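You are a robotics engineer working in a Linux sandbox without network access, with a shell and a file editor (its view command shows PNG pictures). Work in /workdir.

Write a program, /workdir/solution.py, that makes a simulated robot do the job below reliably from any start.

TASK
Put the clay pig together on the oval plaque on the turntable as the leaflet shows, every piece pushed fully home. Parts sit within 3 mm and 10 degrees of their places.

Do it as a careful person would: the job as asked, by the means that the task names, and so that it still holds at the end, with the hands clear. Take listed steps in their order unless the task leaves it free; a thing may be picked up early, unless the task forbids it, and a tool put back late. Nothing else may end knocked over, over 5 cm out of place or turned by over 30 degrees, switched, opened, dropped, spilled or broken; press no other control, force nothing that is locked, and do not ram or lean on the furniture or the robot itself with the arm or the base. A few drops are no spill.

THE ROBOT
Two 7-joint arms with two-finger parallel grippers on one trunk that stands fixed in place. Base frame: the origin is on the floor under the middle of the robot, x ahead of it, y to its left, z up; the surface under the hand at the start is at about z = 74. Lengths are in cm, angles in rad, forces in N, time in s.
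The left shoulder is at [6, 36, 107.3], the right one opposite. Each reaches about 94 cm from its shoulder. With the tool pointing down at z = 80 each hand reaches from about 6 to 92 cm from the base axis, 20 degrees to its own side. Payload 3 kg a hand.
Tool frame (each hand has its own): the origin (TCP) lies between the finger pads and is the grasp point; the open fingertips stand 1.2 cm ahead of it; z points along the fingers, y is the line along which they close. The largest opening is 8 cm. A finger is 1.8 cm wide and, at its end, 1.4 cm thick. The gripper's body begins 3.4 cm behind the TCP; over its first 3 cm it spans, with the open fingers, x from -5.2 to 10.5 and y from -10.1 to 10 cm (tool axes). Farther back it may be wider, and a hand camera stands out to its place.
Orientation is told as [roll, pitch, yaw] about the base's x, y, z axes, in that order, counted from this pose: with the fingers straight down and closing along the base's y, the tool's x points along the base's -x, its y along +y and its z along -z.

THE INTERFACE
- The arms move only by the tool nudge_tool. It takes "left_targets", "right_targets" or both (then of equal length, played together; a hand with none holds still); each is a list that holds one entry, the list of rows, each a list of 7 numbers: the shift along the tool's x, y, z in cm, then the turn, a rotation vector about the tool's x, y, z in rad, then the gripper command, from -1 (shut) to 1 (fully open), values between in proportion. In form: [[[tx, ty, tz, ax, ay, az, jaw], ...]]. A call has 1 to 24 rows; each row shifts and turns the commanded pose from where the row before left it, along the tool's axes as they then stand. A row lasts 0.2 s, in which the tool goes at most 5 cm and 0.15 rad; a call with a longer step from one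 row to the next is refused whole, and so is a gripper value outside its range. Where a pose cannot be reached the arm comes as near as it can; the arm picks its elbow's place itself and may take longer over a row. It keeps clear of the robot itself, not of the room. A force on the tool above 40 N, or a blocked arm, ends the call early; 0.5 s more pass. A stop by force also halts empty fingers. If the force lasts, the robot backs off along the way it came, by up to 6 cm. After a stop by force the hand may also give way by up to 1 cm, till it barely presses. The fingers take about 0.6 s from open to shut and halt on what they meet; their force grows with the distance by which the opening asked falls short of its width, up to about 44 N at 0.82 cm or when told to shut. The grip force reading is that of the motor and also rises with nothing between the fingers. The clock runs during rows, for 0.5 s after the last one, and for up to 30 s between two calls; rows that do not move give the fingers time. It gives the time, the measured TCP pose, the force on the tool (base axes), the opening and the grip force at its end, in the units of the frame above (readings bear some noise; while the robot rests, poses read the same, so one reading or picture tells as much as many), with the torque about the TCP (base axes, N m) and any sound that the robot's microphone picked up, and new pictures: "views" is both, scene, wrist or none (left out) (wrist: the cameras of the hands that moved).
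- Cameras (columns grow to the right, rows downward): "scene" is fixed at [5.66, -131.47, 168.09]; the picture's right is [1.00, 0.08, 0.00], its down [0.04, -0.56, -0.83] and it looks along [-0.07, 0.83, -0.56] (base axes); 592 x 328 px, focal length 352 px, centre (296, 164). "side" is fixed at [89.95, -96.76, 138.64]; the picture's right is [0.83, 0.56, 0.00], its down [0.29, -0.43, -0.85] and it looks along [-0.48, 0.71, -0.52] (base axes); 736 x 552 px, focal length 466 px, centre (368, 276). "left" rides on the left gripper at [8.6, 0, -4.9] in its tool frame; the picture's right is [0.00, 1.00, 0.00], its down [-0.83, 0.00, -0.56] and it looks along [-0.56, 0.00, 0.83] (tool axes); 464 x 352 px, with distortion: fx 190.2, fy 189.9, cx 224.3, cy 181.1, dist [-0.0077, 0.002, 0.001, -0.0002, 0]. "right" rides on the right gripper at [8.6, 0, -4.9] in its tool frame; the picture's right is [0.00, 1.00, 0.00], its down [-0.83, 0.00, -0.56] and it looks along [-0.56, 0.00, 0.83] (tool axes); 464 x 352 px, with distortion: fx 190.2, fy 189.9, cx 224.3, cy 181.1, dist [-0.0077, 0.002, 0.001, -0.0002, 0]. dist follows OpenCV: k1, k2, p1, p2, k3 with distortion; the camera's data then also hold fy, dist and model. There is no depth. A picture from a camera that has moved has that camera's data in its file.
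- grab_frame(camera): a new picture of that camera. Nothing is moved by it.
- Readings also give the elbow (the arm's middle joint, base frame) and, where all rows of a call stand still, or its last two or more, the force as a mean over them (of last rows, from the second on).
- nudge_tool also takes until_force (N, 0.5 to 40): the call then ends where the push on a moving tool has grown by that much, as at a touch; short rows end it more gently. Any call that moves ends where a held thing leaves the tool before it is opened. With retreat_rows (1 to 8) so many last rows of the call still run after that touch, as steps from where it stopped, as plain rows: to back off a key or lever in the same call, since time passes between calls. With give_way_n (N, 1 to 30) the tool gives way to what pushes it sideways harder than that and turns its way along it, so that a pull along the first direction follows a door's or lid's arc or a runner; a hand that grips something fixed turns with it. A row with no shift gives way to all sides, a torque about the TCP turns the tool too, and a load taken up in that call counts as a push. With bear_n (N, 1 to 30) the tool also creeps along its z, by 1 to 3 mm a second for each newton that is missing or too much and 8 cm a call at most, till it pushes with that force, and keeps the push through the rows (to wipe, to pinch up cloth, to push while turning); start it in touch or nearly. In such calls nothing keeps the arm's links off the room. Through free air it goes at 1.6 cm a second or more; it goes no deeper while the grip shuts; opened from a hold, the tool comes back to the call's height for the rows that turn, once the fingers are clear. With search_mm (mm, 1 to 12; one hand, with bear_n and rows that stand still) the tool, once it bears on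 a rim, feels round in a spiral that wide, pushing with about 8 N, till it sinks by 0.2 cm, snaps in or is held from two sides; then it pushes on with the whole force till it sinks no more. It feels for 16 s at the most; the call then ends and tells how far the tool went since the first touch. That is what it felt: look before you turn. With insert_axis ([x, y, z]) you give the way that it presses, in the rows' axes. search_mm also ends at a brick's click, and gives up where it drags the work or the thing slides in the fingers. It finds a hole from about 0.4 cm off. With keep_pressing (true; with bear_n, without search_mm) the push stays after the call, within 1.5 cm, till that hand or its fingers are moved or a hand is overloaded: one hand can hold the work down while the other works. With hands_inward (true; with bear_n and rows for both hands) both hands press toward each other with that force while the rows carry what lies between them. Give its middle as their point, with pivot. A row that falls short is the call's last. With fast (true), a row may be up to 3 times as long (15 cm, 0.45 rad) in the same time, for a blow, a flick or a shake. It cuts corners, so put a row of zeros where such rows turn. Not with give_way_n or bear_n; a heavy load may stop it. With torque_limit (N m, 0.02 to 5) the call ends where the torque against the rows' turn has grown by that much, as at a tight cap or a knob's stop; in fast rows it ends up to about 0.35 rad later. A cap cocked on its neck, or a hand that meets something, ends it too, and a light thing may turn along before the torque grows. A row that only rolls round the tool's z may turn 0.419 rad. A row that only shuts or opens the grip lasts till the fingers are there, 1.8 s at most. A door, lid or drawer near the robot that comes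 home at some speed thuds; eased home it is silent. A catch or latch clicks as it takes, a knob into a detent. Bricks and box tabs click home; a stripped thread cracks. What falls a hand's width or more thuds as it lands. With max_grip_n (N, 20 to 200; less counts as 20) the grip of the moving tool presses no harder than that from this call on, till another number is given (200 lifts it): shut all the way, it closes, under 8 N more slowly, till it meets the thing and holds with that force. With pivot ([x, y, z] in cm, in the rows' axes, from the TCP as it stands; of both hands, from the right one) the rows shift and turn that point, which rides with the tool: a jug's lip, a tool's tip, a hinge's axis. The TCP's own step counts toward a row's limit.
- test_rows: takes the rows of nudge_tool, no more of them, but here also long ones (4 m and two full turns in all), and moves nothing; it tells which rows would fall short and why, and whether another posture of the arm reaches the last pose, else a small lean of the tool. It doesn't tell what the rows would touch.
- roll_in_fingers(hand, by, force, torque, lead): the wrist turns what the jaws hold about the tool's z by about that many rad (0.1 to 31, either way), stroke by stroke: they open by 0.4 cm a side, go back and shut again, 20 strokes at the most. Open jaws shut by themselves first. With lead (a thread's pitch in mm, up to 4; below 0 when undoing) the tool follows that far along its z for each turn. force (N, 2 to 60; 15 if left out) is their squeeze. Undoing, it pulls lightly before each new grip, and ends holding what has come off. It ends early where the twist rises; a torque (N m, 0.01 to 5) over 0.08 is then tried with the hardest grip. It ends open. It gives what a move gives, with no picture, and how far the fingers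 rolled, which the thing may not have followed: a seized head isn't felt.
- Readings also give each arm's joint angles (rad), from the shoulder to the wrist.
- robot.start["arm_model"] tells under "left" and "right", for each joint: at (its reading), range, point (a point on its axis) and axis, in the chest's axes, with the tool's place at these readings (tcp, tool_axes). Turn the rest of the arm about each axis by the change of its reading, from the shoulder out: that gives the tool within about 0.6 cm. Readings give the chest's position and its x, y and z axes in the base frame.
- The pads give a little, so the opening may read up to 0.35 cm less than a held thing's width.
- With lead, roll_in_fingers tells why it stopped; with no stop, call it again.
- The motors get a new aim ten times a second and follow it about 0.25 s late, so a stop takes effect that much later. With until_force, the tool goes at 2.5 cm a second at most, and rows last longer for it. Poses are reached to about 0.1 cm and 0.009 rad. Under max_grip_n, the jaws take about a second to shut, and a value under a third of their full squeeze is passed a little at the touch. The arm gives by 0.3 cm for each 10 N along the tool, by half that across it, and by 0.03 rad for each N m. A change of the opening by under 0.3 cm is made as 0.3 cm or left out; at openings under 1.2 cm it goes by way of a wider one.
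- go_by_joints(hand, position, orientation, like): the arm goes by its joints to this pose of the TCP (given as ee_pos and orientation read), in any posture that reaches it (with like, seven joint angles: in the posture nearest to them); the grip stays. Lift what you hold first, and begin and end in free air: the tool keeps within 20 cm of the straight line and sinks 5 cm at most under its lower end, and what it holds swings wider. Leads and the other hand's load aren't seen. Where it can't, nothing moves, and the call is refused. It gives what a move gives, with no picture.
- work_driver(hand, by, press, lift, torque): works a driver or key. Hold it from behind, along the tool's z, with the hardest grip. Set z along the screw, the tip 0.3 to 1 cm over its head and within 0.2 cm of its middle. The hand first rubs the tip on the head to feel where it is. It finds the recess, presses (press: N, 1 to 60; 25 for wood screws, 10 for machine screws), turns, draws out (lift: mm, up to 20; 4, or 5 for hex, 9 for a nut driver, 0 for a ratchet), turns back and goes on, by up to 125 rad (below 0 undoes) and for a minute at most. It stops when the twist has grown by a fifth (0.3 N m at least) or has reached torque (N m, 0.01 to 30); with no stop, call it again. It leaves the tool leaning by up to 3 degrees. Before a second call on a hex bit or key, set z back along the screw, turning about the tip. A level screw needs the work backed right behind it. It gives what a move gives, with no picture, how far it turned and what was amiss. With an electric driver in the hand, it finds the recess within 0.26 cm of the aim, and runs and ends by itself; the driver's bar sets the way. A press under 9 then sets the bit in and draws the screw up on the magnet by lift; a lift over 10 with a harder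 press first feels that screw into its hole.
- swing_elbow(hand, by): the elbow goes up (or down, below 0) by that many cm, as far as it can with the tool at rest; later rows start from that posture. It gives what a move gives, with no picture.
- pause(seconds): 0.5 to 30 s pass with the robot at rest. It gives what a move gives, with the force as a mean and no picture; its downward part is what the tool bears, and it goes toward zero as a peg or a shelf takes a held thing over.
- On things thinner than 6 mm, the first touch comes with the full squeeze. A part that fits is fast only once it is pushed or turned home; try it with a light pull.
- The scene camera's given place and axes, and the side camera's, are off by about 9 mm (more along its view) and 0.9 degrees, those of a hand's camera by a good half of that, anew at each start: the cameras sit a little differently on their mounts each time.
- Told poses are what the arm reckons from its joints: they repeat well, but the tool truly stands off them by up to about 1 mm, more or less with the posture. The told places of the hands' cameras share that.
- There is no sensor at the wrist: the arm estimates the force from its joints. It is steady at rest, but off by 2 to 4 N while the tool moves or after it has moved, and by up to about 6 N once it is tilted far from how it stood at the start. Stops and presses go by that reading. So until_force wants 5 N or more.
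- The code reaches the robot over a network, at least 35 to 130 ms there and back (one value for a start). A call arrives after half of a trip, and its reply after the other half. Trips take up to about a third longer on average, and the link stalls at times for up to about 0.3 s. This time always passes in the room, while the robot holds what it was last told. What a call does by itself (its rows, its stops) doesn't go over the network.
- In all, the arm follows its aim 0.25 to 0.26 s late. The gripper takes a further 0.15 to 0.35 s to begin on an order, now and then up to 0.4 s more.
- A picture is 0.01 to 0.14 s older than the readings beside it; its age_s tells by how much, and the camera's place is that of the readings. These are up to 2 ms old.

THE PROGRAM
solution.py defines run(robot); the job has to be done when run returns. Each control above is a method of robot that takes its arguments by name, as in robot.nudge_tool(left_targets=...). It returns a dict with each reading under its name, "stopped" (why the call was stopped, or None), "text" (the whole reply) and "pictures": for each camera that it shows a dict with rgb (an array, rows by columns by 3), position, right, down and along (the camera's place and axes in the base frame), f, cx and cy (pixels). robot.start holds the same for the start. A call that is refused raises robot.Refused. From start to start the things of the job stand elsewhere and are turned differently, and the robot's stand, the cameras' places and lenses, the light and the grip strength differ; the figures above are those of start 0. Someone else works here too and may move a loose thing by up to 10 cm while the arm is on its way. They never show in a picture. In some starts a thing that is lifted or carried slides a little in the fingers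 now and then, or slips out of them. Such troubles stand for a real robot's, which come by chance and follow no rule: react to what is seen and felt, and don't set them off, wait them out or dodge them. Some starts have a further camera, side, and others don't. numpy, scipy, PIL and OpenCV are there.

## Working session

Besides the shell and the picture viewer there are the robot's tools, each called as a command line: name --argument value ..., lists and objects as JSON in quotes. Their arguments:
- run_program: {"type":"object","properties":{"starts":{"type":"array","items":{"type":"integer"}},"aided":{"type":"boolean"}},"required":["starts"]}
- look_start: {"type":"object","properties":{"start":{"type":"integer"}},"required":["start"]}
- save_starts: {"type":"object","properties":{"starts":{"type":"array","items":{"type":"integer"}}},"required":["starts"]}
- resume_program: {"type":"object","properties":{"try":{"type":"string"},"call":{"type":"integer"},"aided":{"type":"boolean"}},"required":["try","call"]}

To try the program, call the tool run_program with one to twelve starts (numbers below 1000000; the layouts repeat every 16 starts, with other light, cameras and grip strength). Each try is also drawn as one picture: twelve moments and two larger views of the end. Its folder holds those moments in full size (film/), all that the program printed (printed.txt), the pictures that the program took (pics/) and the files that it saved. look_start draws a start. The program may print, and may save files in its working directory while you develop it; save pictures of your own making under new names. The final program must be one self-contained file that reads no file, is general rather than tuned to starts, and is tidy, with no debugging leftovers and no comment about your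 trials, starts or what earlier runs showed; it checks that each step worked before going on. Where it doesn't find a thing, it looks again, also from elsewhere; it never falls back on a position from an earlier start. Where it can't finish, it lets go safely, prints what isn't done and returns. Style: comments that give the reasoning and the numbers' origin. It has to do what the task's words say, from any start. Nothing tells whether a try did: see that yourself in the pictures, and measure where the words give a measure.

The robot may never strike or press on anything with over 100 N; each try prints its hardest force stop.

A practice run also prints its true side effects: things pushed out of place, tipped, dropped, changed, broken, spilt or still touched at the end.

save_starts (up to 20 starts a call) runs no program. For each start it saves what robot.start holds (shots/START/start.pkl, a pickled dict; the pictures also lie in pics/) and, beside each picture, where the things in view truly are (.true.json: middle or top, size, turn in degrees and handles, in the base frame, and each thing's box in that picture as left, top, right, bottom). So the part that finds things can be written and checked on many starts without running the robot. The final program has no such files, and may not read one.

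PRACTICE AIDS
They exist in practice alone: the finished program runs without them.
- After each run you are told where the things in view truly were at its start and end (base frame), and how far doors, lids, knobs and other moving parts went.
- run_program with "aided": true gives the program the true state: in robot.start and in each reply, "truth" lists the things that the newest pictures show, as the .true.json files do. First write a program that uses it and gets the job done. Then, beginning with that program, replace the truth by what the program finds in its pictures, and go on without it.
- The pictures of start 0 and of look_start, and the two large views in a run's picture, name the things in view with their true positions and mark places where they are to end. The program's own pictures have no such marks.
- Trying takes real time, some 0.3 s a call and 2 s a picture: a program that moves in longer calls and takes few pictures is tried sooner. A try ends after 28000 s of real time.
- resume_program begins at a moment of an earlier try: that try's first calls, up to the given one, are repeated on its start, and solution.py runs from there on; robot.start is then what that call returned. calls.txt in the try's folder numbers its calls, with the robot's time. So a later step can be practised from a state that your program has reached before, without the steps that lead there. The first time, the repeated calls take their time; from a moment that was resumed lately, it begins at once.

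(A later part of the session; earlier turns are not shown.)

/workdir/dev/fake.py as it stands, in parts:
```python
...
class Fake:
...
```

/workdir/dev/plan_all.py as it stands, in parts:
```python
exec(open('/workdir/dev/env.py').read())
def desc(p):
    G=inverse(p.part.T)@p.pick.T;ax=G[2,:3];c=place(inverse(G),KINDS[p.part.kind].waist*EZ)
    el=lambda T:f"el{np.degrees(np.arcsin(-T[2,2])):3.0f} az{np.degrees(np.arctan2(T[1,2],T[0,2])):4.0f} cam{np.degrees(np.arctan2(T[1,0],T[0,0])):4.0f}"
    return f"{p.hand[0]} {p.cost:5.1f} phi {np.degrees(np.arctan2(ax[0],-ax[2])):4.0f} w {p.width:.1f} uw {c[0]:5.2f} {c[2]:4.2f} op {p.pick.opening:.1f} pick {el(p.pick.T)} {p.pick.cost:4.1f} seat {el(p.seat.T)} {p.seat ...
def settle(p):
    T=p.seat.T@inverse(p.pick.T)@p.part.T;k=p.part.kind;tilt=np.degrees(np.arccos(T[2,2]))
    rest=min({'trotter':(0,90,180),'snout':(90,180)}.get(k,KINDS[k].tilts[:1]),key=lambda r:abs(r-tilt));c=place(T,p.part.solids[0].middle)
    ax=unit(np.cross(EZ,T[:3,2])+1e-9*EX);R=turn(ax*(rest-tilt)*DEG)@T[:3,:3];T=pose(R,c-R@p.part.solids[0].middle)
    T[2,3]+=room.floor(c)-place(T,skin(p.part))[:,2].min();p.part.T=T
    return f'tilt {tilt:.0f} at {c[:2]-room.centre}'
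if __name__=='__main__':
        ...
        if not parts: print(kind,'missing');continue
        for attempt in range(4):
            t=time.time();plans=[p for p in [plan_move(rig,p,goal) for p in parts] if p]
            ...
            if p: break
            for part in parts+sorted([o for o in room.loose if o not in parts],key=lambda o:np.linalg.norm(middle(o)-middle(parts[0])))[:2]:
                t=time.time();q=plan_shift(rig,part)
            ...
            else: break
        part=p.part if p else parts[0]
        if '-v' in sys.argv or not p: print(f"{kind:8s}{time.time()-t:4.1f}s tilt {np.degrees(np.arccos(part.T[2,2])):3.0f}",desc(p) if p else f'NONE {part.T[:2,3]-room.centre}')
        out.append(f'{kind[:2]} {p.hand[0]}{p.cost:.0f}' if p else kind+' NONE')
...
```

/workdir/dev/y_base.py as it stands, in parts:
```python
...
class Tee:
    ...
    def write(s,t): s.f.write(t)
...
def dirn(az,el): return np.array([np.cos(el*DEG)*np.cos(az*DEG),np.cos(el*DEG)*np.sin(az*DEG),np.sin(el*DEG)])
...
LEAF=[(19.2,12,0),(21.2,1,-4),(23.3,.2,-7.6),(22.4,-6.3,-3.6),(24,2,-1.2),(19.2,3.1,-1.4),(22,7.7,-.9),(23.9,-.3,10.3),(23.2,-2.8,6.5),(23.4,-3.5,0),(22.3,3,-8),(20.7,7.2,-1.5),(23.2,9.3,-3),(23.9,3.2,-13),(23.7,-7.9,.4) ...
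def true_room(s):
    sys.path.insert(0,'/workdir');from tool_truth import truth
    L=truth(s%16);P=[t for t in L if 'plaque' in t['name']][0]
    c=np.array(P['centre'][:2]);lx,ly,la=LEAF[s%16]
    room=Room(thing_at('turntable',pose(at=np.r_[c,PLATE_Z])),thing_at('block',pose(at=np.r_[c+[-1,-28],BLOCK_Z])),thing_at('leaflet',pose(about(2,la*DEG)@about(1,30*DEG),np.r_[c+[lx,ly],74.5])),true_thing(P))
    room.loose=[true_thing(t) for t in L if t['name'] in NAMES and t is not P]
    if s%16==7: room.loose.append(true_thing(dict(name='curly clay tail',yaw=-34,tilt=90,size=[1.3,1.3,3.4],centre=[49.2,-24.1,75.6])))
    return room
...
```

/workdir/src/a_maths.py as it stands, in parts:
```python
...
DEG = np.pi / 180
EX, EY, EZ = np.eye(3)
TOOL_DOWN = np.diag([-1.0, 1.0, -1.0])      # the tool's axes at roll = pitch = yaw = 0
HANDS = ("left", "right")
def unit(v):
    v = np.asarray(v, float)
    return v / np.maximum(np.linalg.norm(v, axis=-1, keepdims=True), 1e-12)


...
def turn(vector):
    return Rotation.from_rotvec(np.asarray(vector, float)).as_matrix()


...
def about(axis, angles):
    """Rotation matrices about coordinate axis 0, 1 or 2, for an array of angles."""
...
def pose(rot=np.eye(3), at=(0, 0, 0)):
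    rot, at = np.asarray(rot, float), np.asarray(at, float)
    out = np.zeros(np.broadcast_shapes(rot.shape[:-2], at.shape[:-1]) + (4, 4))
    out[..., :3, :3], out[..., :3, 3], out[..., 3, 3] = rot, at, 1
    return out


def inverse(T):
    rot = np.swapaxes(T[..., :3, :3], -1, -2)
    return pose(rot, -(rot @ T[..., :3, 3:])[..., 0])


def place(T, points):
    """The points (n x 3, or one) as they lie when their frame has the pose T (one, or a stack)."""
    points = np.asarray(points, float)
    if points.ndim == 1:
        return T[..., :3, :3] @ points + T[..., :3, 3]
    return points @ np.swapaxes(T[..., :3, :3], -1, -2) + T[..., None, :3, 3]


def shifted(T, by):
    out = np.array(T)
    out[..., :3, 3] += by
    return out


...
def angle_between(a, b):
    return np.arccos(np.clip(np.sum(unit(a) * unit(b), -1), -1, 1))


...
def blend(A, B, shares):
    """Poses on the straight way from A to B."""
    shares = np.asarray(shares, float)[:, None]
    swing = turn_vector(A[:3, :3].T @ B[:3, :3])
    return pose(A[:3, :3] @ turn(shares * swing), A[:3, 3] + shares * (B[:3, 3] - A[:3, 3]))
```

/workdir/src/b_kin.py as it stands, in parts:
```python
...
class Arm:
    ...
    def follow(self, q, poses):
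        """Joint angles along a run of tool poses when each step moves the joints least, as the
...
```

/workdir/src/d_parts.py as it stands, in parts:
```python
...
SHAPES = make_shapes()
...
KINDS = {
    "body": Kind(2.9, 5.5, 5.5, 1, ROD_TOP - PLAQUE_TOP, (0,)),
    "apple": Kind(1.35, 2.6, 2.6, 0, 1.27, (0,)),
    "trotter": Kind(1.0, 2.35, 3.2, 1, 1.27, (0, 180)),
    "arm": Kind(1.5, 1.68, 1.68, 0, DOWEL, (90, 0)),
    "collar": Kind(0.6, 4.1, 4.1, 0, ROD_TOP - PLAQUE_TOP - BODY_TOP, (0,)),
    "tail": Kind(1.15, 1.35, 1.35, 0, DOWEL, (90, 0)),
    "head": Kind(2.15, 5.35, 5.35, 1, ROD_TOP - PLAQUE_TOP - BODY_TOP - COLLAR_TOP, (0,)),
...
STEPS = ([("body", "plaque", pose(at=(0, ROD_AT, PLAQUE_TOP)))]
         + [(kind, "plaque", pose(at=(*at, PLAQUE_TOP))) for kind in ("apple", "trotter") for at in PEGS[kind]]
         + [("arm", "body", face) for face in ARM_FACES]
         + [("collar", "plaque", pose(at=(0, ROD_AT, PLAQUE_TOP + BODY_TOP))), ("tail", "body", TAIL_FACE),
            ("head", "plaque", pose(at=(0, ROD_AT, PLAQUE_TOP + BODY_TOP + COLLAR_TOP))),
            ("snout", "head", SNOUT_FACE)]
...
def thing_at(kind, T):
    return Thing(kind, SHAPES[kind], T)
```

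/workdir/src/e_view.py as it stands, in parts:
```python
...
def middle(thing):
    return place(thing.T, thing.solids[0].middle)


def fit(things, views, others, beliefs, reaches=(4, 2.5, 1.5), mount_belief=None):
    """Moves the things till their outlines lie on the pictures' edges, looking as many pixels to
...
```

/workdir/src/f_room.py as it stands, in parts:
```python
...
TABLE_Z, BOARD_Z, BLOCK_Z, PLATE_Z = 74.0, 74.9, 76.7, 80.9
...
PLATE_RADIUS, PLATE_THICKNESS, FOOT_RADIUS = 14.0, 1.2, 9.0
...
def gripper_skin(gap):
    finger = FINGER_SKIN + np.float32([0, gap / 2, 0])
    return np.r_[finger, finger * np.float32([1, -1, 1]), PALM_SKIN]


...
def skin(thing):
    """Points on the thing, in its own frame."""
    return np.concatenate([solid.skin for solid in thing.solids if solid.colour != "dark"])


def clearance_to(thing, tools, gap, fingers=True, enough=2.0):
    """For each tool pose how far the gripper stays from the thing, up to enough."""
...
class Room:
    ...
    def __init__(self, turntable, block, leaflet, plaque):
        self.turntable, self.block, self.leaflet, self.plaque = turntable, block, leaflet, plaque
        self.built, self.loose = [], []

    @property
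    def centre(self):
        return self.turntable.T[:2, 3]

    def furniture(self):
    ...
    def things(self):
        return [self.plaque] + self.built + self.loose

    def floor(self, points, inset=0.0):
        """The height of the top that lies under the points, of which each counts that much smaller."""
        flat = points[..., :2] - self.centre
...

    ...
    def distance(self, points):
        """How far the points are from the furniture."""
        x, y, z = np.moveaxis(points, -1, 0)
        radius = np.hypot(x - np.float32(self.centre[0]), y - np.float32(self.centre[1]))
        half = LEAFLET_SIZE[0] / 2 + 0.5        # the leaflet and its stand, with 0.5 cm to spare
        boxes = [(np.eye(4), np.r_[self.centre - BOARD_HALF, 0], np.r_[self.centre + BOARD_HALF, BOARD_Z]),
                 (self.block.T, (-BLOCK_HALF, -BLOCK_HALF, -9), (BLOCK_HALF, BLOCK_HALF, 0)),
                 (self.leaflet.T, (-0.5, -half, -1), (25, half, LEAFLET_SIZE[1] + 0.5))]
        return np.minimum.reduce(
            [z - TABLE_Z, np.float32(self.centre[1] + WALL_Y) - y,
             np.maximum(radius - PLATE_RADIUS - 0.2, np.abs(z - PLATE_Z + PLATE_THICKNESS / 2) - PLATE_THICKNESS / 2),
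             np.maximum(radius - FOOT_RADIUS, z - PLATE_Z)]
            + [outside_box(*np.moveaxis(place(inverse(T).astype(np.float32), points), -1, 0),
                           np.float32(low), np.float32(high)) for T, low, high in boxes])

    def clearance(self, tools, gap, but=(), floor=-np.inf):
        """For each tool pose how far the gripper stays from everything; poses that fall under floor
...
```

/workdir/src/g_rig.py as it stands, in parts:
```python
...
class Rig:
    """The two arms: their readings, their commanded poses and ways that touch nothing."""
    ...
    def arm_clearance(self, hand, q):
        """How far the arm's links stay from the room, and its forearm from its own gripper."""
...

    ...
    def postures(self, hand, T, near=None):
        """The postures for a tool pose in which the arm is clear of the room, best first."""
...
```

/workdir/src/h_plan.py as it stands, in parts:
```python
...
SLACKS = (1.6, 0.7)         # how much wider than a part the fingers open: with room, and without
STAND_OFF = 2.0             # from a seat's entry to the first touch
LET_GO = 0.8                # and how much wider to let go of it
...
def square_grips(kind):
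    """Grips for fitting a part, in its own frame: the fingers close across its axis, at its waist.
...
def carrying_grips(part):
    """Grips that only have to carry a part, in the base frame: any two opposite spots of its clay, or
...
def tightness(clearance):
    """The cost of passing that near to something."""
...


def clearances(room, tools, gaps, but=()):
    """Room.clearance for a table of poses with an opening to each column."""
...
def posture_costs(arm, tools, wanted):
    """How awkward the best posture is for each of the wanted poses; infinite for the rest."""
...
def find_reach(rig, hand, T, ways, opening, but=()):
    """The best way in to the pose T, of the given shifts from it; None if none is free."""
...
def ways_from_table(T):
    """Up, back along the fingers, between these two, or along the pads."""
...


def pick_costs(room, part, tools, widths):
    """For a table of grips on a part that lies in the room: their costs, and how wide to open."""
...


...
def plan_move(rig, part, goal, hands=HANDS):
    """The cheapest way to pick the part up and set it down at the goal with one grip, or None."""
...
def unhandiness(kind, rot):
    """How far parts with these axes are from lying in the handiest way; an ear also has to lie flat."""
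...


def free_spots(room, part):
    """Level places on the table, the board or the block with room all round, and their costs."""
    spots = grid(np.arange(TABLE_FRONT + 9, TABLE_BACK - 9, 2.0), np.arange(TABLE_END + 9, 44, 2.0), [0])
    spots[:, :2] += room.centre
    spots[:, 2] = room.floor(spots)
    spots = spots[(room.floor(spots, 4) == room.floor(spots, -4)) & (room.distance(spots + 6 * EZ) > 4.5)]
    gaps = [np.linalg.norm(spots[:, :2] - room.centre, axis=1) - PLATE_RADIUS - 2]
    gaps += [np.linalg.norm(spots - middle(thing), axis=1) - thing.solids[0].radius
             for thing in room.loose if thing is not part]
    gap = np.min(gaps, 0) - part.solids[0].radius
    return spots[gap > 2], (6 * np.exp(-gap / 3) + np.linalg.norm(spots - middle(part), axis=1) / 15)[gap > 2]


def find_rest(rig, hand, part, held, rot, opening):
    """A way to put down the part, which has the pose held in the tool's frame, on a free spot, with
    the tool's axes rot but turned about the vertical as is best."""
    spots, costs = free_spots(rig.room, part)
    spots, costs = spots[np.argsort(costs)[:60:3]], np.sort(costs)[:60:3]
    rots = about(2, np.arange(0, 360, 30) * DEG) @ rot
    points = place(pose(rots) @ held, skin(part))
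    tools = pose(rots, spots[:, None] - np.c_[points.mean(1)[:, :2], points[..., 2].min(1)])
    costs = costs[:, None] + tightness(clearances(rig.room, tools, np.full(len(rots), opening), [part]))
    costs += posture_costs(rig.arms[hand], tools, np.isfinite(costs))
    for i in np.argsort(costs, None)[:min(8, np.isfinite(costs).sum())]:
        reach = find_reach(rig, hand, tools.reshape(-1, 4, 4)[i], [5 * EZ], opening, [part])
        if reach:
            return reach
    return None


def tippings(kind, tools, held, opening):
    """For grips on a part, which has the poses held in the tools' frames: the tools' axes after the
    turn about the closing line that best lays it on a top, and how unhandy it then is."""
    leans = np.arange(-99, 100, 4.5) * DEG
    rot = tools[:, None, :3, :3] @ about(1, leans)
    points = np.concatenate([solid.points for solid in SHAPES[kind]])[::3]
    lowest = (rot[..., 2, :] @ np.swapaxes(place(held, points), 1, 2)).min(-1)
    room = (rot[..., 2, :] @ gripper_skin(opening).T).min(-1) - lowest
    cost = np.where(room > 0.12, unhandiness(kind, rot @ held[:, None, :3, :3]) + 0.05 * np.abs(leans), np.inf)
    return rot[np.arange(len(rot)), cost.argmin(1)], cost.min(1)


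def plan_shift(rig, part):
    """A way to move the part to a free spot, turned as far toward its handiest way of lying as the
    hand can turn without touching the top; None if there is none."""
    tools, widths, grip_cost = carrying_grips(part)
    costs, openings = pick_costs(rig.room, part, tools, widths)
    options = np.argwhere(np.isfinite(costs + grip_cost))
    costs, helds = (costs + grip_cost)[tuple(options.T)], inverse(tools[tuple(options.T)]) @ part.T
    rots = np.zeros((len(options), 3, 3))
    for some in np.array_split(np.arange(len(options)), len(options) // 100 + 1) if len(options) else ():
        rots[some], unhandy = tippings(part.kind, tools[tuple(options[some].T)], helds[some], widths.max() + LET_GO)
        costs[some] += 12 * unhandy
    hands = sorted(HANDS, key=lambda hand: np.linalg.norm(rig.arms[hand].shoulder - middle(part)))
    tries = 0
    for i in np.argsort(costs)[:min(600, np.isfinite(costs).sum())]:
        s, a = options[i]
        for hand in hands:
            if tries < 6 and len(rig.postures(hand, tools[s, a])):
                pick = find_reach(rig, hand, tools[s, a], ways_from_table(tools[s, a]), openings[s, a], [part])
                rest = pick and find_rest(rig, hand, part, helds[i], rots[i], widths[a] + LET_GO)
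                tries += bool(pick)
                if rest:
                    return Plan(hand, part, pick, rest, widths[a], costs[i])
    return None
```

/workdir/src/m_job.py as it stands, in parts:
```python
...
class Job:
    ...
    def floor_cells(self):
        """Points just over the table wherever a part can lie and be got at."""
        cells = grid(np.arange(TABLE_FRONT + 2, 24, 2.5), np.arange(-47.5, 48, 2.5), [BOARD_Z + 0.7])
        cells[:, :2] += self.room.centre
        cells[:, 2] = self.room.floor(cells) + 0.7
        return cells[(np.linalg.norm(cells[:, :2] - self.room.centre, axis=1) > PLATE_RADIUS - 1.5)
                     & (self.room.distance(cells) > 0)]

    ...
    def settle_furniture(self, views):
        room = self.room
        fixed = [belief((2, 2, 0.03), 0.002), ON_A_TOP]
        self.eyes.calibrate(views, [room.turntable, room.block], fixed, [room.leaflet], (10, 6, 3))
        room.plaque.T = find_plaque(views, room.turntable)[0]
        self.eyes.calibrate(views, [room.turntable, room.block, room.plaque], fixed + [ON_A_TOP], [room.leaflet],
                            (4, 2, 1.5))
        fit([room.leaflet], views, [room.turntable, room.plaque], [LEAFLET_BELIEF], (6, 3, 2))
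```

```bash
cd /workdir; export OPENBLAS_NUM_THREADS=1; cat > /tmp/t.py <<'E'
exec(open('/workdir/dev/env.py').read())
el=lambda T:f"el{np.degrees(np.arcsin(-T[2,2])):3.0f} az{np.degrees(np.arctan2(T[1,2],T[0,2])):4.0f} cam{np.degrees(np.arctan2(T[1,0],T[0,0])):4.0f}"
for s in (4,5,7,1,2,3,11):
    rig=Rig(Fake(s));room=rig.room=true_room(s);room.loose=[]
    for kind,host,rel in STEPS:
        goal=[t for t in room.things() if t.kind==host][0].T@rel
        if kind=='tail': break
        room.built.append(thing_at(kind,goal))
    G,w,c=square_grips('tail');S=goal@G;cl=clearances(room,S,w+LET_GO);leans=np.repeat(np.arange(-172.5,181,7.5),7)
    o=f'{s} P{room.centre} leaf{LEAF[s][0]} free: {sorted(set(leans[(cl>.05).any(1)].round().astype(int).tolist()))[::20]} {leans[(cl>.05).any(1)].max()}'
    for h in HANDS:
        pc=posture_costs(rig.arms[h],S,cl>.05);o+=f' {h}: {sorted(set(leans[np.isfinite(pc).any(1)].round().astype(int).tolist()))}'
    print(o)
E
python3 /tmp/t.py
```

```text
4 P[70.1  5. ] leaf24 free: [-68] 67.5 left: [-68, -60, -52, 52, 60, 68] right: [-68, 68]
5 P[ 65.1 -10. ] leaf19.2 free: [-68] 67.5 left: [-68, -60, 60, 68] right: [-68, -60, -52, -45, -38, 38, 45, 52, 60, 68]
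7 P[60.1  5. ] leaf23.9 free: [-68] 67.5 left: [-68, -60, -52, -45, -38, -30, 30, 38, 45, 52, 60, 68] right: [-68, -60, -52, -45, -38, 38, 45, 52, 60, 68]
1 P[ 55.1 -10. ] leaf21.2 free: [-68] 67.5 left: [-68, -60, -52, -45, -38, 38, 45, 52, 60, 68] right: [-68, -60, -52, -45, -38, -30, -22, -15, 22, 30, 38, 45, 52, 60, 68]
2 P[ 60.1 -10. ] leaf23.3 free: [-68] 67.5 left: [-68, -60, -52, -45, 45, 52, 60, 68] right: [-68, -60, -52, -45, -38, -30, 30, 38, 45, 52, 60, 68]
3 P[ 60.1 -10. ] leaf22.4 free: [-68] 67.5 left: [-68, -60, -52, -45, 45, 52, 60, 68] right: [-68, -60, -52, -45, -38, -30, 30, 38, 45, 52, 60, 68]
11 P[55.1  0. ] leaf20.7 free: [-68] 67.5 left: [-68, -60, -52, -45, -38, -30, -22, 22, 30, 38, 45, 52, 60, 68] right: [-68, -60, -52, -45, -38, -30, -22, 22, 30, 38, 45, 52, 60, 68]
```

```bash
cd /workdir; export OPENBLAS_NUM_THREADS=1; cat > /tmp/t.py <<'E'
exec(open('/workdir/dev/env.py').read())
el=lambda T:f"el{np.degrees(np.arcsin(-T[2,2])):3.0f} az{np.degrees(np.arctan2(T[1,2],T[0,2])):4.0f} cam{np.degrees(np.arctan2(T[1,0],T[0,0])):4.0f}"
for s in (4,5,7,1,2,11):
    rig=Rig(Fake(s));room=rig.room=true_room(s);room.loose=[]
    for kind,host,rel in STEPS:
        goal=[t for t in room.things() if t.kind==host][0].T@rel
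        if kind=='tail': break
        room.built.append(thing_at(kind,goal))
    G,w,c=square_grips('tail');S=goal@G;cl=clearances(room,S,w+LET_GO);leans=np.repeat(np.arange(-172.5,181,7.5),7)
    for h in HANDS:
        pc=posture_costs(rig.arms[h],S,cl>.05);ok={}
        for st,a in np.argwhere(np.isfinite(pc)):
            if leans[st] in ok and ok[leans[st]][0]>.3: continue
            r=find_reach(rig,h,S[st,a],[3.2*goal[:3,2]],w[a]+LET_GO)
            if r and cl[st,a]>ok.get(leans[st],(0,))[0]: ok[leans[st]]=(cl[st,a],st%7,el(S[st,a]))
        print(s,h,{int(k):(round(float(v[0]),2),int(v[1])) for k,v in ok.items() if abs(k)>40})
part=thing_at('tail',pose(about(0,np.pi/2),np.r_[room.centre+[0,-28],76.7+.667]))
pc,op=pick_costs(room,part,part.T@G,w)
print([(int(leans[st]),int(st%7),round(float(pc[st].min()),1)) for st in range(len(leans)) if np.isfinite(pc[st]).any() and abs(leans[st])<70])
E
python3 /tmp/t.py
```

```text
4 left {-67: (0.13, 5), 67: (0.13, 6)}
4 right {}
5 left {-67: (0.13, 5), 67: (0.13, 6)}
5 right {-67: (0.16, 5), -60: (0.3, 3), -52: (0.46, 5), -45: (0.07, 1), 45: (0.07, 1), 52: (0.35, 6), 60: (0.47, 6), 67: (0.16, 6)}
7 left {-67: (0.16, 5), -60: (0.3, 3), -52: (0.46, 5), -45: (0.44, 5), 45: (0.43, 6), 52: (0.43, 6), 60: (0.43, 6), 67: (0.16, 6)}
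7 right {-67: (0.16, 5), -60: (0.3, 3), -52: (0.44, 5), -45: (0.2, 2), 45: (0.2, 2), 52: (0.35, 6), 60: (0.47, 6), 67: (0.16, 6)}
1 left {-67: (0.13, 5), -60: (0.3, 3), -52: (0.46, 5), -45: (0.43, 5), 45: (0.43, 6), 52: (0.43, 6), 60: (0.43, 6), 67: (0.13, 6)}
1 right {-67: (0.16, 5), -60: (0.3, 3), -52: (0.46, 5), -45: (0.44, 5), 45: (0.43, 6), 52: (0.43, 6), 60: (0.43, 6), 67: (0.16, 6)}
2 left {-67: (0.13, 5), -60: (0.3, 3), -52: (0.43, 5), 52: (0.43, 6), 60: (0.43, 6), 67: (0.13, 6)}
2 right {-67: (0.16, 5), -60: (0.3, 3), -52: (0.46, 5), -45: (0.44, 5), 45: (0.46, 6), 52: (0.43, 6), 60: (0.43, 6), 67: (0.16, 6)}
11 left {-67: (0.16, 5), -60: (0.3, 3), -52: (0.46, 5), -45: (0.44, 5), 45: (0.43, 6), 52: (0.43, 6), 60: (0.43, 6), 67: (0.16, 6)}
11 right {-67: (0.16, 5), -60: (0.3, 3), -52: (0.46, 5), -45: (0.44, 5), 45: (0.44, 6), 52: (0.35, 6), 60: (0.43, 6), 67: (0.16, 6)}
[(-67, 6, 2.5), (-60, 6, 2.6), (-52, 6, 2.7), (-45, 6, 2.8), (52, 5, 2.7), (60, 5, 2.6), (67, 5, 2.5)]
```

```bash
cd /workdir; export OPENBLAS_NUM_THREADS=1; sed -i 's/"tail": Kind(1.15,/"tail": Kind(1.5,/' src/d_parts.py; cat > /tmp/t.py <<'E'
exec(open('/workdir/dev/env.py').read())
el=lambda T:f"el{np.degrees(np.arcsin(-T[2,2])):3.0f} az{np.degrees(np.arctan2(T[1,2],T[0,2])):4.0f} cam{np.degrees(np.arctan2(T[1,0],T[0,0])):4.0f}"
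for s,kind,xy in ((0,'trotter',(14.6,8.4)),(0,'tail',(15,-3)),(4,'collar',(15,11)),(4,'snout',(17,-4)),(7,'ear',(8.9,-20.5))):
    rig=Rig(Fake(s));room=rig.room=true_room(s)
    part=min([t for t in room.loose if t.kind==kind],key=lambda t:np.linalg.norm(middle(t)[:2]-room.centre-xy));room.loose=[part]
    T,w,c=carrying_grips(part);ok=np.isfinite(c)
    cl=np.stack([room.clearance(T[:,a],w[a]+.7,[part]) for a in range(len(w))],1);cl[~ok]=-9
    print(s,kind,'P',room.centre,ok.sum(),'free',(cl>.05).sum(),'best',np.round(cl.max(),2),el(T.reshape(-1,4,4)[cl.argmax()]))
    for h in HANDS:
        pc=posture_costs(rig.arms[h],T,cl>-.6);c2=np.where(np.isfinite(pc),cl,-9);i=c2.argmax();print('    ',h,(c2>.05).sum(),np.round(c2.max(),2),el(T.reshape(-1,4,4)[i]),end=' ')
        if c2.max()>-9:
            Ti=T.reshape(-1,4,4)[i];q=rig.arms[h].postures(Ti);p=gripper_skin(w[i%len(w)]+.7);d=room.distance(place(Ti,p));print('arm',rig.arm_clearance(h,q).max().round(1),'at',p[d.argmin()],place(Ti,p[d.argmin()])-np.r_[room.centre,0],'reach',find_reach(rig,h,Ti,ways_from_table(Ti),w[i%len(w)]+.7,[part]) is not None,end='')
        print()
E
python3 /tmp/t.py
```

```text
0 trotter P [65.1  0. ] 6972 free 4 best 0.34 el 81 az-160 cam-160
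     left 0 -0.11 el 90 az   0 cam 180 arm 4.1 at [ 1.1 -4.3 -3.4] [13.5   4.1  80.02] reach False
     right 0 -0.31 el 63 az  40 cam  40 arm -4.5 at [-1.   -6.36 -5.5 ] [ 7.79 10.99 80.59] reach False
0 tail P [65.1  0. ] 3650 free 0 best -0.22 el 81 az-160 cam-160
     left 0 -9.0 el 45 az  20 cam-160 
     right 0 -0.53 el 72 az  20 cam  20 arm 0.9 at [ -0.8  -10.6   -4.32] [ 9.16  6.14 80.23] reach False
4 collar P [70.1  5. ] 4860 free 32 best 0.12 el 81 az-120 cam  60
     left 1 0.07 el 81 az  30 cam  30 arm 3.7 at [-5.5 -2.2 -4.2] [ 8.86 10.15 79.63] reach False
     right 0 -9.0 el 45 az   0 cam 180 
4 snout P [70.1  5. ] 6516 free 104 best 0.83 el 63 az 180 cam 180
     left 0 -9.0 el 45 az   0 cam 180 
     right 0 -0.59 el 42 az  39 cam   1 arm -1.3 at [-3.75 -2.2  -7.93] [ 8.69 -6.12 80.29] reach False
7 ear P [60.1  5. ] 4410 free 1 best 0.06 el 45 az 180 cam 180
     left 0 -0.35 el 81 az -10 cam 170 arm 3.4 at [ 0.95 -4.45  0.2 ] [  7.15 -25.31  75.77] reach False
     right 0 -0.02 el 81 az 170 cam -10 arm 4.2 at [ -2.4  -10.6   -3.15] [  9.53 -10.45  79.72] reach False
```

```bash
cd /workdir; export OPENBLAS_NUM_THREADS=1; cat > dev/hard.py <<'E'
"which parts have no grip at all when alone"
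exec(open('/workdir/dev/env.py').read())
for s in map(int,sys.argv[1:]):
    rig=Rig(Fake(s));room=rig.room=true_room(s);parts=room.loose;o=[]
    for t in parts:
        if t.kind=='trotter' and abs(t.T[2,2])<.1: t.T=t.T@pose(about(2,np.pi/2))
    for part in parts:
        room.loose=[part];t0=time.time();q=plan_shift(rig,part);xy=middle(part)[:2]-room.centre
        if not q or q.pick.cost>5.5: o.append(f"{part.kind}({xy[0]:.1f},{xy[1]:.1f}) r{np.hypot(*xy):.1f} t{np.degrees(np.arccos(part.T[2,2])):.0f} "+(f'{q.pick.cost:.1f}' if q else 'NONE'))
    print(s,room.centre,'; '.join(o))
E
(python3 dev/hard.py 0 1 2 3 4 5 6 7 > /tmp/a.txt 2>&1 &) ; python3 dev/hard.py 8 9 10 11 12 13 14 15; sleep 5; cat /tmp/a.txt
```

```text
8 [ 60.1 -10. ] 
9 [ 60.1 -10. ] 
10 [60.1 -5. ] ear(9.1,-20.4) r22.3 t90 NONE
11 [55.1  0. ] tail(8.4,-23.2) r24.7 t90 NONE
12 [65.1 -5. ] 
13 [ 55.1 -10. ] 
14 [65.1  0. ] ear(15.0,-6.3) r16.3 t90 NONE
15 [60.1  5. ] 
0 [65.1  0. ] trotter(14.6,8.4) r16.8 t0 NONE; tail(15.0,-3.0) r15.3 t90 NONE
1 [ 55.1 -10. ] 
2 [ 60.1 -10. ] 
3 [ 60.1 -10. ] 
4 [70.1  5. ] collar(14.9,11.1) r18.6 t0 NONE; snout(16.9,-3.9) r17.3 t0 NONE
5 [ 65.1 -10. ] 
6 [65.1 -5. ] 
7 [60.1  5. ] ear(8.9,-20.5) r22.3 t90 NONE
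```

```bash
cd /workdir; export OPENBLAS_NUM_THREADS=1; cat > /tmp/t.py <<'E'
exec(open('/workdir/dev/env.py').read())
el=lambda T:f"el{np.degrees(np.arcsin(-T[2,2])):3.0f} az{np.degrees(np.arctan2(T[1,2],T[0,2])):4.0f} cam{np.degrees(np.arctan2(T[1,0],T[0,0])):4.0f} slope{np.degrees(np.arcsin(T[2,1])):4.0f}"
rng=np.random.default_rng(0)
def ends(pts,c):
    o=[]
    for sign in (1,-1):
        a=sign*c@pts.T;w=np.exp((a-a.max(1,keepdims=True))/.02);o.append(w@pts/w.sum(1,keepdims=True))
    return o
for s,kind,xy in ((0,'trotter',(14.6,8.4)),(0,'tail',(15,-3)),(4,'collar',(15,11)),(4,'snout',(17,-4)),(7,'ear',(8.9,-20.5)),(10,'ear',(9.1,-20.4)),(11,'tail',(8.4,-23.2)),(14,'ear',(15,-6.3))):
    rig=Rig(Fake(s));room=rig.room=true_room(s)
    part=min([t for t in room.loose if t.kind==kind],key=lambda t:np.linalg.norm(middle(t)[:2]-room.centre-xy));room.loose=[part]
    sets=[part.solids[:1]]+([part.solids[:2],part.solids[1:2]] if len(part.solids)>1 and part.solids[1].colour=='wood' else [])
    for si,some in enumerate(sets):
        pts=place(part.T,np.concatenate([x.points for x in some]));n=30000
        R=about(2,rng.uniform(0,7,n))@about(0,rng.uniform(-35,35,n)*DEG)@TOOL_DOWN@about(1,rng.uniform(-45,45,n)*DEG)
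        a,b=map(np.concatenate,zip(*[ends(pts,c) for c in np.array_split(R[:,:,1],30)]));w=np.sum((a-b)*R[:,:,1],1);ok=angle_between(a-b,R[:,:,1])<25*DEG
        T=pose(R,(a+b)/2-(R@np.c_[rng.choice([-.65,-.5,-.3,0,.3,.5,.65],n),np.zeros(n),rng.choice([.6,.8,.92],n)][...,None])[...,0])
        for e in(a,b):
            p=(inverse(T)@np.c_[e,np.ones(n)][...,None])[:,:3,0];ok&=(abs(p[:,0])<.8)&(p[:,2]<1.05)
        T,w=T[ok],np.ceil(w[ok]*10)/10;cl=np.zeros(len(w))
        for g in np.unique(w): m=w==g;cl[m]=np.where(clearance_to(part,T[m],g+.3)>0,room.clearance(T[m],g+.7,[part]),-9)
        o=f'{s} {kind} set{si}'
        for h in HANDS:
            for i in np.argsort(-cl)[:1500]:
                if cl[i]<-.4: break
                if len(rig.arms[h].postures(T[i],30)) and len(rig.postures(h,T[i])): o+=f' | {h[0]} {cl[i]:.2f} {el(T[i])} w{w[i]}';break
        print(o)
E
python3 /tmp/t.py
```

```text
0 trotter set0 | l -0.02 el 78 az -91 cam-146 slope -10 w3.0
0 tail set0
0 tail set1
0 tail set2
4 collar set0 | l 0.06 el 76 az  34 cam  35 slope   0 w4.2
4 snout set0
4 snout set1
4 snout set2
7 ear set0 | l -0.27 el 83 az -39 cam  27 slope   6 w2.9 | r -0.09 el 88 az 102 cam-151 slope   2 w2.9
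7 ear set1 | l -0.30 el 81 az -12 cam   2 slope   2 w4.0 | r -0.06 el 88 az 146 cam 177 slope   1 w4.0
7 ear set2
10 ear set0 | r -0.09 el 89 az  53 cam-167 slope   1 w2.9
10 ear set1 | r -0.05 el 88 az  92 cam-124 slope   1 w3.9
10 ear set2
11 tail set0
11 tail set1 | l -0.20 el 76 az -88 cam-177 slope -14 w3.5 | r -0.01 el 75 az-174 cam  -3 slope   2 w3.5
11 tail set2
14 ear set0 | r -0.30 el 74 az  -9 cam  -8 slope   0 w2.3
14 ear set1 | r -0.29 el 87 az  59 cam-166 slope   2 w2.2
14 ear set2
```

```bash
cd /workdir; export OPENBLAS_NUM_THREADS=1; cat > /tmp/t.py <<'E'
exec(open('/workdir/dev/env.py').read())
el=lambda T:f"el{np.degrees(np.arcsin(-T[2,2])):3.0f} az{np.degrees(np.arctan2(T[1,2],T[0,2])):4.0f} cam{np.degrees(np.arctan2(T[1,0],T[0,0])):4.0f} slope{np.degrees(np.arcsin(T[2,1])):4.0f}"
rng=np.random.default_rng(0)
for s,kind,xy,phi in ((0,'trotter',(14.6,8.4),85),(0,'tail',(15,-3),-90),(0,'tail',(15,-3),-65),(4,'collar',(15,11),100),(4,'snout',(17,-4),-90),(7,'ear',(8.9,-20.5),-80),(11,'tail',(8.4,-23.2),-80),(14,'ear',(15,-6.3),-90)):
    rig=Rig(Fake(s));room=rig.room=true_room(s)
    part=min([t for t in room.loose if t.kind==kind],key=lambda t:np.linalg.norm(middle(t)[:2]-room.centre-xy));room.loose=[part]
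    d=dirn(phi,0);side=np.cross(EZ,d);pts=place(part.T,skin(part));m=pts.mean(0);back=((pts-m)@d).min();lo,hi=pts[:,2].min(),pts[:,2].max()
    for gap in(0,8):
        n=20000;R=about(2,rng.uniform(0,7,n))@about(0,rng.uniform(-50,50,n)*DEG)@TOOL_DOWN@about(1,rng.uniform(-45,45,n)*DEG)
        sg=rng.choice([-1,1],n);corners=np.array([[x,y,1.2] for x in(-.9,.9) for y in(0,1.4)])
        C=(R[:,None]@((corners+[0,gap/2,0])*np.c_[np.ones(n),sg,np.ones(n)][:,None])[...,None])[...,0]
        tip=C.mean(1);tip[:,2]=C[...,2].min(1)
        T=pose(R,np.r_[m[:2],lo+.45*(hi-lo)]+d*(back-1.6)+side*rng.choice([-.5,0,.5],n)[:,None]-tip)
        cl=np.full(n,9.)
        for k in(0,2.5,5,7.5):
            a=cl>-.5;cl[a]=np.minimum(cl[a],room.clearance(shifted(T[a],k*d),gap,[part] if k else []))
        o=f'{s} {kind} {phi} gap{gap}'
        for h in HANDS:
            for i in np.argsort(-cl)[:2500]:
                if cl[i]<-.4: break
                if len(rig.arms[h].postures(T[i],30)) and len(rig.postures(h,T[i])): o+=f' | {h[0]} {cl[i]:.2f} {el(T[i])} {sg[i]}';break
        print(o)
E
python3 /tmp/t.py
```

```text
0 trotter 85 gap0 | l 0.15 el 70 az-105 cam 179 slope -19 1
0 trotter 85 gap8 | l 0.08 el 72 az-143 cam-143 slope  -0 -1
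0 tail -90 gap0
0 tail -90 gap8 | l -0.26 el 60 az -69 cam-156 slope -30 1 | r -0.34 el 59 az  70 cam 160 slope  31 -1
0 tail -65 gap0
0 tail -65 gap8 | l -0.40 el 43 az -86 cam-170 slope -46 1 | r -0.39 el 53 az 106 cam-159 slope  36 -1
4 collar 100 gap0 | l 0.04 el 65 az -70 cam-131 slope -22 1
4 collar 100 gap8 | l 0.03 el 65 az -63 cam  25 slope  25 -1
4 snout -90 gap0
4 snout -90 gap8
7 ear -80 gap0 | l 0.26 el 73 az  55 cam -11 slope -15 1 | r 0.51 el 57 az 148 cam -13 slope  -9 1
7 ear -80 gap8 | l 0.50 el 78 az 173 cam -96 slope  12 -1 | r 0.52 el 64 az 121 cam -65 slope   2 1
11 tail -80 gap0 | l 0.01 el 75 az-122 cam -62 slope  13 1 | r 0.23 el 46 az 152 cam 140 slope  -6 -1
11 tail -80 gap8 | l 0.22 el 56 az-134 cam -58 slope  33 -1 | r 0.50 el 43 az-172 cam 146 slope -23 1
14 ear -90 gap0 | r -0.08 el 66 az  90 cam 165 slope  24 -1
14 ear -90 gap8 | l -0.40 el 60 az -73 cam  11 slope  30 -1 | r 0.09 el 54 az  80 cam 165 slope  36 -1
```

```bash
cd /workdir; export OPENBLAS_NUM_THREADS=1
cat > /tmp/t.py <<'E'
exec(open('/workdir/dev/plan_all.py').read().split("if __name__")[0])
for s,kind,xy,tilt in ((7,'hat',(-3,-28),106),(4,'hat',(0,-28),106),(4,'ear',(0,-28),90),(1,'ear',(21,-28),90),(4,'tail',(0,-28),90),(0,'tail',(0,-28),90),(0,'snout',(0,-28),90)):
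  rig=Rig(Fake(s));room=rig.room=true_room(s);room.loose=[]
  for k,host,rel in STEPS:
    goal=[t for t in room.things() if t.kind==host][0].T@rel
    if k==kind: break
    room.built.append(thing_at(k,goal))
  o=''
  for y in range(0,360,45):
    part=thing_at(kind,pose(about(2,y*DEG)@about(0,tilt*DEG),np.r_[room.centre+xy,0]));part.T[2,3]+=room.floor(part.T[:3,3])-place(part.T,skin(part))[:,2].min();room.loose=[part]
    p=plan_move(rig,part,goal);o+=f' {p.hand[0]}{p.cost:.0f}' if p else ' -'
    if p: d=desc(p)
  print(s,kind,o,d if o.strip(' -') else '')
E
python3 /tmp/t.py
```

```text
7 hat  - - - - - - - - 
4 hat  - - - - - - - - 
4 ear  r10 r10 r10 r10 r10 r10 r10 r11 r  10.5 phi   90 w 2.1 uw -0.52 0.82 op 3.7 pick el 90 az 135 cam-135  0.5 seat el  0 az  -0 cam -90  3.3
1 ear  r11 - - r10 r10 - - r11 r  11.0 phi   90 w 2.1 uw -0.52 0.82 op 3.7 pick el 90 az 135 cam-135  0.6 seat el  0 az  -0 cam -90  3.7
4 tail  - - - - - l12 - - l  12.3 phi  -60 w 1.4 uw -0.52 0.82 op 3.0 pick el 60 az -45 cam -45  1.1 seat el 60 az-119 cam 165  2.3
0 tail  r11 r11 r11 r11 r11 r11 r11 r11 r  11.2 phi  -60 w 1.4 uw -0.52 0.82 op 3.0 pick el 60 az  45 cam  45  1.3 seat el 68 az 127 cam-170  1.1
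0 snout  r6 r6 r6 r6 r6 r6 r6 r6 r   6.2 phi   82 w 2.2 uw -0.52 0.82 op 3.9 pick el 82 az  45 cam-135  0.3 seat el 78 az 180 cam-180  0.6
```

```bash
cd /workdir; export OPENBLAS_NUM_THREADS=1; for w in 0.9 1.1; do sed -i "s/\"hat\": Kind([0-9.]*,/\"hat\": Kind($w,/" src/d_parts.py; sed -i "s/for s,kind,xy,tilt in .*/for s,kind,xy,tilt in ((7,'hat',(-3,-28),106),(4,'hat',(0,-28),106)):/" /tmp/t.py; python3 /tmp/t.py; done
```

```text
7 hat  r12 r12 r12 r12 r12 r13 r13 r13 r  13.0 phi   75 w 1.8 uw -0.00 0.80 op 3.4 pick el 59 az  45 cam-135  1.5 seat el 15 az 100 cam 100  2.6
4 hat  r12 r12 r12 r12 r12 r12 r12 r12 r  12.4 phi  -75 w 1.8 uw  0.00 0.80 op 3.4 pick el 59 az  45 cam  45  1.2 seat el 15 az 100 cam -80  2.3
7 hat  - - - - - - l11 - l  10.8 phi  -45 w 1.8 uw -0.52 0.82 op 3.4 pick el 29 az  -0 cam  -0  1.7 seat el 45 az -70 cam 110  1.7
4 hat  - - - - - - - - 
```

```bash
cd /workdir; export OPENBLAS_NUM_THREADS=1; sed -i 's/"hat": Kind(1.1,/"hat": Kind(0.9,/' src/d_parts.py
python3 - <<'E'
s=open('src/f_room.py').read()
s=s.replace('''        self.built, self.loose = [], []

    @property
    def centre(self):
        return self.turntable.T[:2, 3]
''','''        self.centre = turntable.T[:2, 3].copy()     # of the board: where the turntable stood at first
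        self.built, self.loose = [], []

    def slide_turntable(self, by):
        for thing in [self.turntable, self.plaque] + self.built:
            thing.T = shifted(thing.T, by)

    def beyond_plate(self, points):
        """How far the points lie outside the plate's rim, seen from above."""
        x, y = np.float32(self.turntable.T[:2, 3])
        return np.hypot(points[..., 0] - x, points[..., 1] - y) - PLATE_RADIUS
''')
s=s.replace('''        radius = np.hypot(x - np.float32(self.centre[0]), y - np.float32(self.centre[1]))
''','''        beyond = self.beyond_plate(points)
''').replace('np.maximum(radius - PLATE_RADIUS - 0.2,','np.maximum(beyond - 0.2,').replace('np.maximum(radius - FOOT_RADIUS, z - PLATE_Z)','np.maximum(beyond + PLATE_RADIUS - FOOT_RADIUS, z - PLATE_Z)')
open('src/f_room.py','w').write(s)
s=open('src/h_plan.py').read()
s=s.replace("gaps = [np.linalg.norm(spots[:, :2] - room.centre, axis=1) - PLATE_RADIUS - 2]","gaps = [room.beyond_plate(spots) - 2]")
a=s.index('def find_rest');b=s.index('def tippings')
s=s[:a]+'''def settled(room, kind, T):
    """A part that is let go in the pose T, once it has tipped into its handiest way of lying."""
    level, centre = unit(np.cross(EZ, T[:3, 2]) + 1e-6 * EX), SHAPES[kind][0].middle
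    rot = turn(level * (KINDS[kind].tilts[0] * DEG - angle_between(T[:3, 2], EZ))) @ T[:3, :3]
    part = thing_at(kind, pose(rot, place(T, centre) - rot @ centre))
    part.T[2, 3] += room.floor(middle(part)) - place(part.T, skin(part))[:, 2].min()
    return part


def find_rest(rig, hand, part, held, rot, opening, goal=None):
    """A way to put down the part, which has the pose held in the tool's frame, on a free spot, with
    the tool's axes rot but turned about the vertical; if it can be, so that it can go on to the goal."""
    room = rig.room
    spots, costs = free_spots(room, part)
    spots, costs = spots[np.argsort(costs)[:60:3]], np.sort(costs)[:60:3]
    rots = about(2, np.arange(0, 360, 30) * DEG) @ rot
    points = place(pose(rots) @ held, skin(part))
    tools = pose(rots, spots[:, None] - np.c_[points.mean(1)[:, :2], points[..., 2].min(1)])
    costs = costs[:, None] + tightness(clearances(room, tools, np.full(len(rots), opening), [part]))
    costs += posture_costs(rig.arms[hand], tools, np.isfinite(costs))
    first, lies = None, part.T
    for i in np.argsort(costs.min(0))[:np.isfinite(costs).any(0).sum()] if len(spots) else ():
        reach = find_reach(rig, hand, tools[costs[:, i].argmin(), i], [5 * EZ], opening, [part])
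        if reach and goal is not None and unhandiness(part.kind, rot @ held[:3, :3]) < 40 * DEG:
            part.T = settled(room, part.kind, reach.T @ held).T
            first, reach, part.T = first or reach, plan_move(rig, part, goal) and reach, lies
        if reach:
            return reach
    return first


'''+s[b:]
s=s.replace("def plan_shift(rig, part):","def plan_shift(rig, part, goal=None):").replace("widths[a] + LET_GO)\n                tries","widths[a] + LET_GO, goal)\n                tries")
s+='''

def plan_slide(rig, part):
    """The plate overhangs the board, and the palm cannot get down beside it. This finds a slide of the
    turntable that frees the part, and a push on the rim for it: the hand, its reach and the slide."""
    room, options = rig.room, []
    for direction in about(2, np.arange(0, 360, 30) * DEG) @ EX:
        by = np.r_[room.centre - room.turntable.T[:2, 3], 0] + MOST_SLIDE * direction
        if by @ (middle(part) - room.turntable.T[:3, 3]) < 0:
            room.slide_turntable(by)
            plan = plan_shift(rig, part)
            room.slide_turntable(-by)
            options += [(plan.cost + plan.pick.cost, by)] if plan else []
    for _, by in sorted(options, key=lambda option: option[0]):
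        pushes = []
        for hand, half_turn, lean in itertools.product(HANDS, (0, np.pi), (0, -13, 13, -26, 26)):
            rot = about(2, np.arctan2(by[1], by[0])) @ about(1, lean * DEG) @ about(2, half_turn) @ TOOL_DOWN
            line = pose(rot, room.turntable.T[:3, 3] - 0.4 * EZ - np.arange(14, 19, 0.2)[:, None] * unit(by))
            T = line[np.argmax(room.clearance(line, PUSH_OPENING) > 0.3)]
            reach = find_reach(rig, hand, T, [4 * EZ], PUSH_OPENING)
            room.slide_turntable(by)
            run = reach and rig.arms[hand].follow(reach.run[-1], blend(T, shifted(T, by), [0.5, 1]))
            if run is not None and room.clearance(shifted(T, by)[None], PUSH_OPENING)[0] > 0.2:
                pushes.append((reach.cost + abs(lean) / 15, hand, reach))
            room.slide_turntable(-by)
        if pushes:
            return *min(pushes, key=lambda push: push[0])[1:], by
    return None
'''
s=s.replace("STAND_OFF = 2.0 ","MOST_SLIDE = 3.8            # of the turntable from its first place; 5 cm would be out of place\nPUSH_OPENING = 5.0          # two fingers that far apart push the plate without spinning it\nSTAND_OFF = 2.0 ")
open('src/h_plan.py','w').write(s)
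s=open('src/m_job.py').read()
s=s.replace("(np.linalg.norm(cells[:, :2] - self.room.centre, axis=1) > PLATE_RADIUS - 1.5)","(self.room.beyond_plate(cells) > -1.5)")
s=s.replace("        fit([room.leaflet], views","        room.centre = room.turntable.T[:2, 3].copy()\n        fit([room.leaflet], views")
open('src/m_job.py','w').write(s)
s=open('dev/plan_all.py').read()
a=s.index("            for part in parts+sorted");b=s.index("        part=p.part if p")
s=s[:a]+'''            q=next(filter(None,(plan_shift(rig,part,goal) for part in parts)),None)
            if not q:
                part=parts[0];all_=room.loose;room.loose=[part];alone=plan_shift(rig,part);room.loose=all_
                if alone:
                    for o in sorted([o for o in room.loose if o is not part],key=lambda o:np.linalg.norm(middle(o)-middle(part)))[:3]:
                        q=plan_shift(rig,o)
                        if q: break
                else:
                    sl=plan_slide(rig,part)
                    if sl: room.slide_turntable(sl[2]);goal=shifted(goal,sl[2]);out.append(f'[slide {sl[0][0]} {sl[2][:2].round(1)} {sl[1].cost:.0f}]');continue
            if not q: break
            out.append(f"[{q.part.kind[:2]} {q.hand[0]}{q.pick.cost:.0f} {settle(q)}]")
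'''+s[b:]
s=s.replace("return f'tilt {tilt:.0f} at {c[:2]-room.centre}'","return f't{tilt:.0f} {c[0]-room.centre[0]:.0f},{c[1]-room.centre[1]:.0f}'").replace("'-v' in sys.argv or not p:","'-v' in sys.argv:").replace('range(4)','range(5)')
open('dev/plan_all.py','w').write(s)
E
(python3 dev/plan_all.py 0 1 2 3 4 5 6 7 > /tmp/a.txt 2>&1 &) ; python3 dev/plan_all.py 8 9 10 11 12 13 14 15; sleep 75; cat /tmp/a.txt
```

```text
8 27s bo l4 ap l3 tr l5 tr l8 ar r8 [ar r0 t90 2,-28] ar r11 co l6 ta r9 he l1 sn r7 ea r12 [ea r1 t90 -4,-32] ea r10 ha r4
9 38s bo l4 ap l4 tr l5 [tr l0 t3 -11,22] tr l6 [ar r0 t90 -2,-26] ar r10 [ar r0 t90 20,-30] ar r12 co l6 ta r4 he l1 [sn r2 t108 -4,-28] sn r7 [ea r1 t90 -3,-27] ea r11 [ea r1 t90 -4,-31] ea r10 ha r4
10 31s bo l4 ap r4 tr r6 [tr l0 t0 20,24] tr l8 ar r8 ar r8 co l6 ta r10 he l1 sn r6 ea r11 [slide r [-1.9  3.3] 1] [ea r1 t90 2,-27] ea r10 ha r3
11 45s bo l3 ap l3 tr l5 [tr l1 t0 -9,26] tr r6 ar r8 ar r9 co l6 tail NONE he l1 sn r6 [ea r1 t90 20,-22] ea r11 [ea r1 t98 21,-21] [ea r1 t90 20,-23] [ea r1 t90 20,-23] [ea r1 t90 20,-23] [ea r1 t90 20,-23] ear NONE ha r4
12 31s bo l4 ap l3 tr l5 tr l6 ar r8 ar r8 co l6 [ta r1 t90 -3,-26] ta r11 he l1 sn r7 ea r4 [ea r1 t90 -1,-32] ea r10 ha r3
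13 31s bo l4 ap l3 tr l5 tr l6 ar r8 ar r9 co l6 ta r8 he l1 [sn r1 t93 -2,-30] sn r6 ea r8 ea l10 ha r14
14 34s bo l4 ap l3 tr l5 tr l7 ar l9 [ar r1 t90 3,-28] ar r10 co l6 ta r10 he l1 sn r6 ea r12 ear NONE [ha r0 t106 -4,-28] ha r13
15 33s bo l4 ap l5 tr l6 [tr l0 t0 11,22] tr l6 ar r8 ar r10 [co l1 t23 -12,26] co l6 ta r10 he l0 sn r6 ea r10 ea r11 [ha r1 t106 20,-28] ha r12
0 34s bo l4 ap l3 tr l5 [slide l [-3.3 -1.9] 1] [tr l1 t0 0,24] tr l6 ar l3 ar r9 co l6 tail NONE he l1 [sn r3 t108 -2,-28] sn r10 ea r10 ea r10 ha r3
1 31s bo l4 ap l3 tr l5 [tr l3 t72 -4,24] [tr l1 t37 -6,24] tr l6 ar l3 ar r3 co r6 ta r9 he l1 sn l6 ea r10 [ea r1 t90 20,-29] ea r10 ha r4
2 33s bo l4 ap l3 tr l5 [tr l1 t99 21,26] [tr l2 t33 22,24] tr l7 ar r9 [ta r1 t90 -1,-32] [ar r0 t89 3,-24] ar r7 co l6 ta r9 he l1 sn r6 ea r11 [ea r1 t90 -3,-28] ea r11 ha r3
3 30s bo l4 ap l3 tr l7 [tr l1 t74 21,26] [tr l2 t34 21,26] tr l6 ar r8 [ar r1 t89 0,-28] ar r8 co l6 ta r10 he l1 sn r6 ea r11 [ea r1 t90 3,-28] ea r10 ha r4
4 33s bo l5 ap l3 tr l5 tr l6 ar r10 [ar r1 t90 1,-30] ar r10 [slide l [-3.3 -1.9] 1] co l8 ta r11 he l0 snout NONE ea r7 ea r10 ha r4
5 31s bo l4 ap l3 [tr l1 t0 -12,22] tr l5 [tr l1 t0 11,22] tr l6 ar r8 ar r8 co l6 ta r10 he l1 sn l6 [ea r1 t90 -4,-26] ea r11 [ea r1 t90 0,-27] ea r11 ha r3
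6 30s bo l4 ap l3 tr l5 tr l6 ar r8 [ar r1 t89 0,-30] ar r8 co l6 ta r7 he l1 sn r6 ea r10 [ea r1 t90 -3,-32] ea r10 ha r3
7 34s bo l4 ap l4 tr l6 [tr l1 t0 -12,26] tr l6 ar l9 [ar r1 t90 0,-32] ar r10 co l6 [ta r1 t90 -3,-32] ta r10 he l0 sn r8 [ea r1 t90 21,-30] ea r10 [slide r [0.  3.8] 1] [ea r1 t90 21,-27] ea r10 ha r5
```

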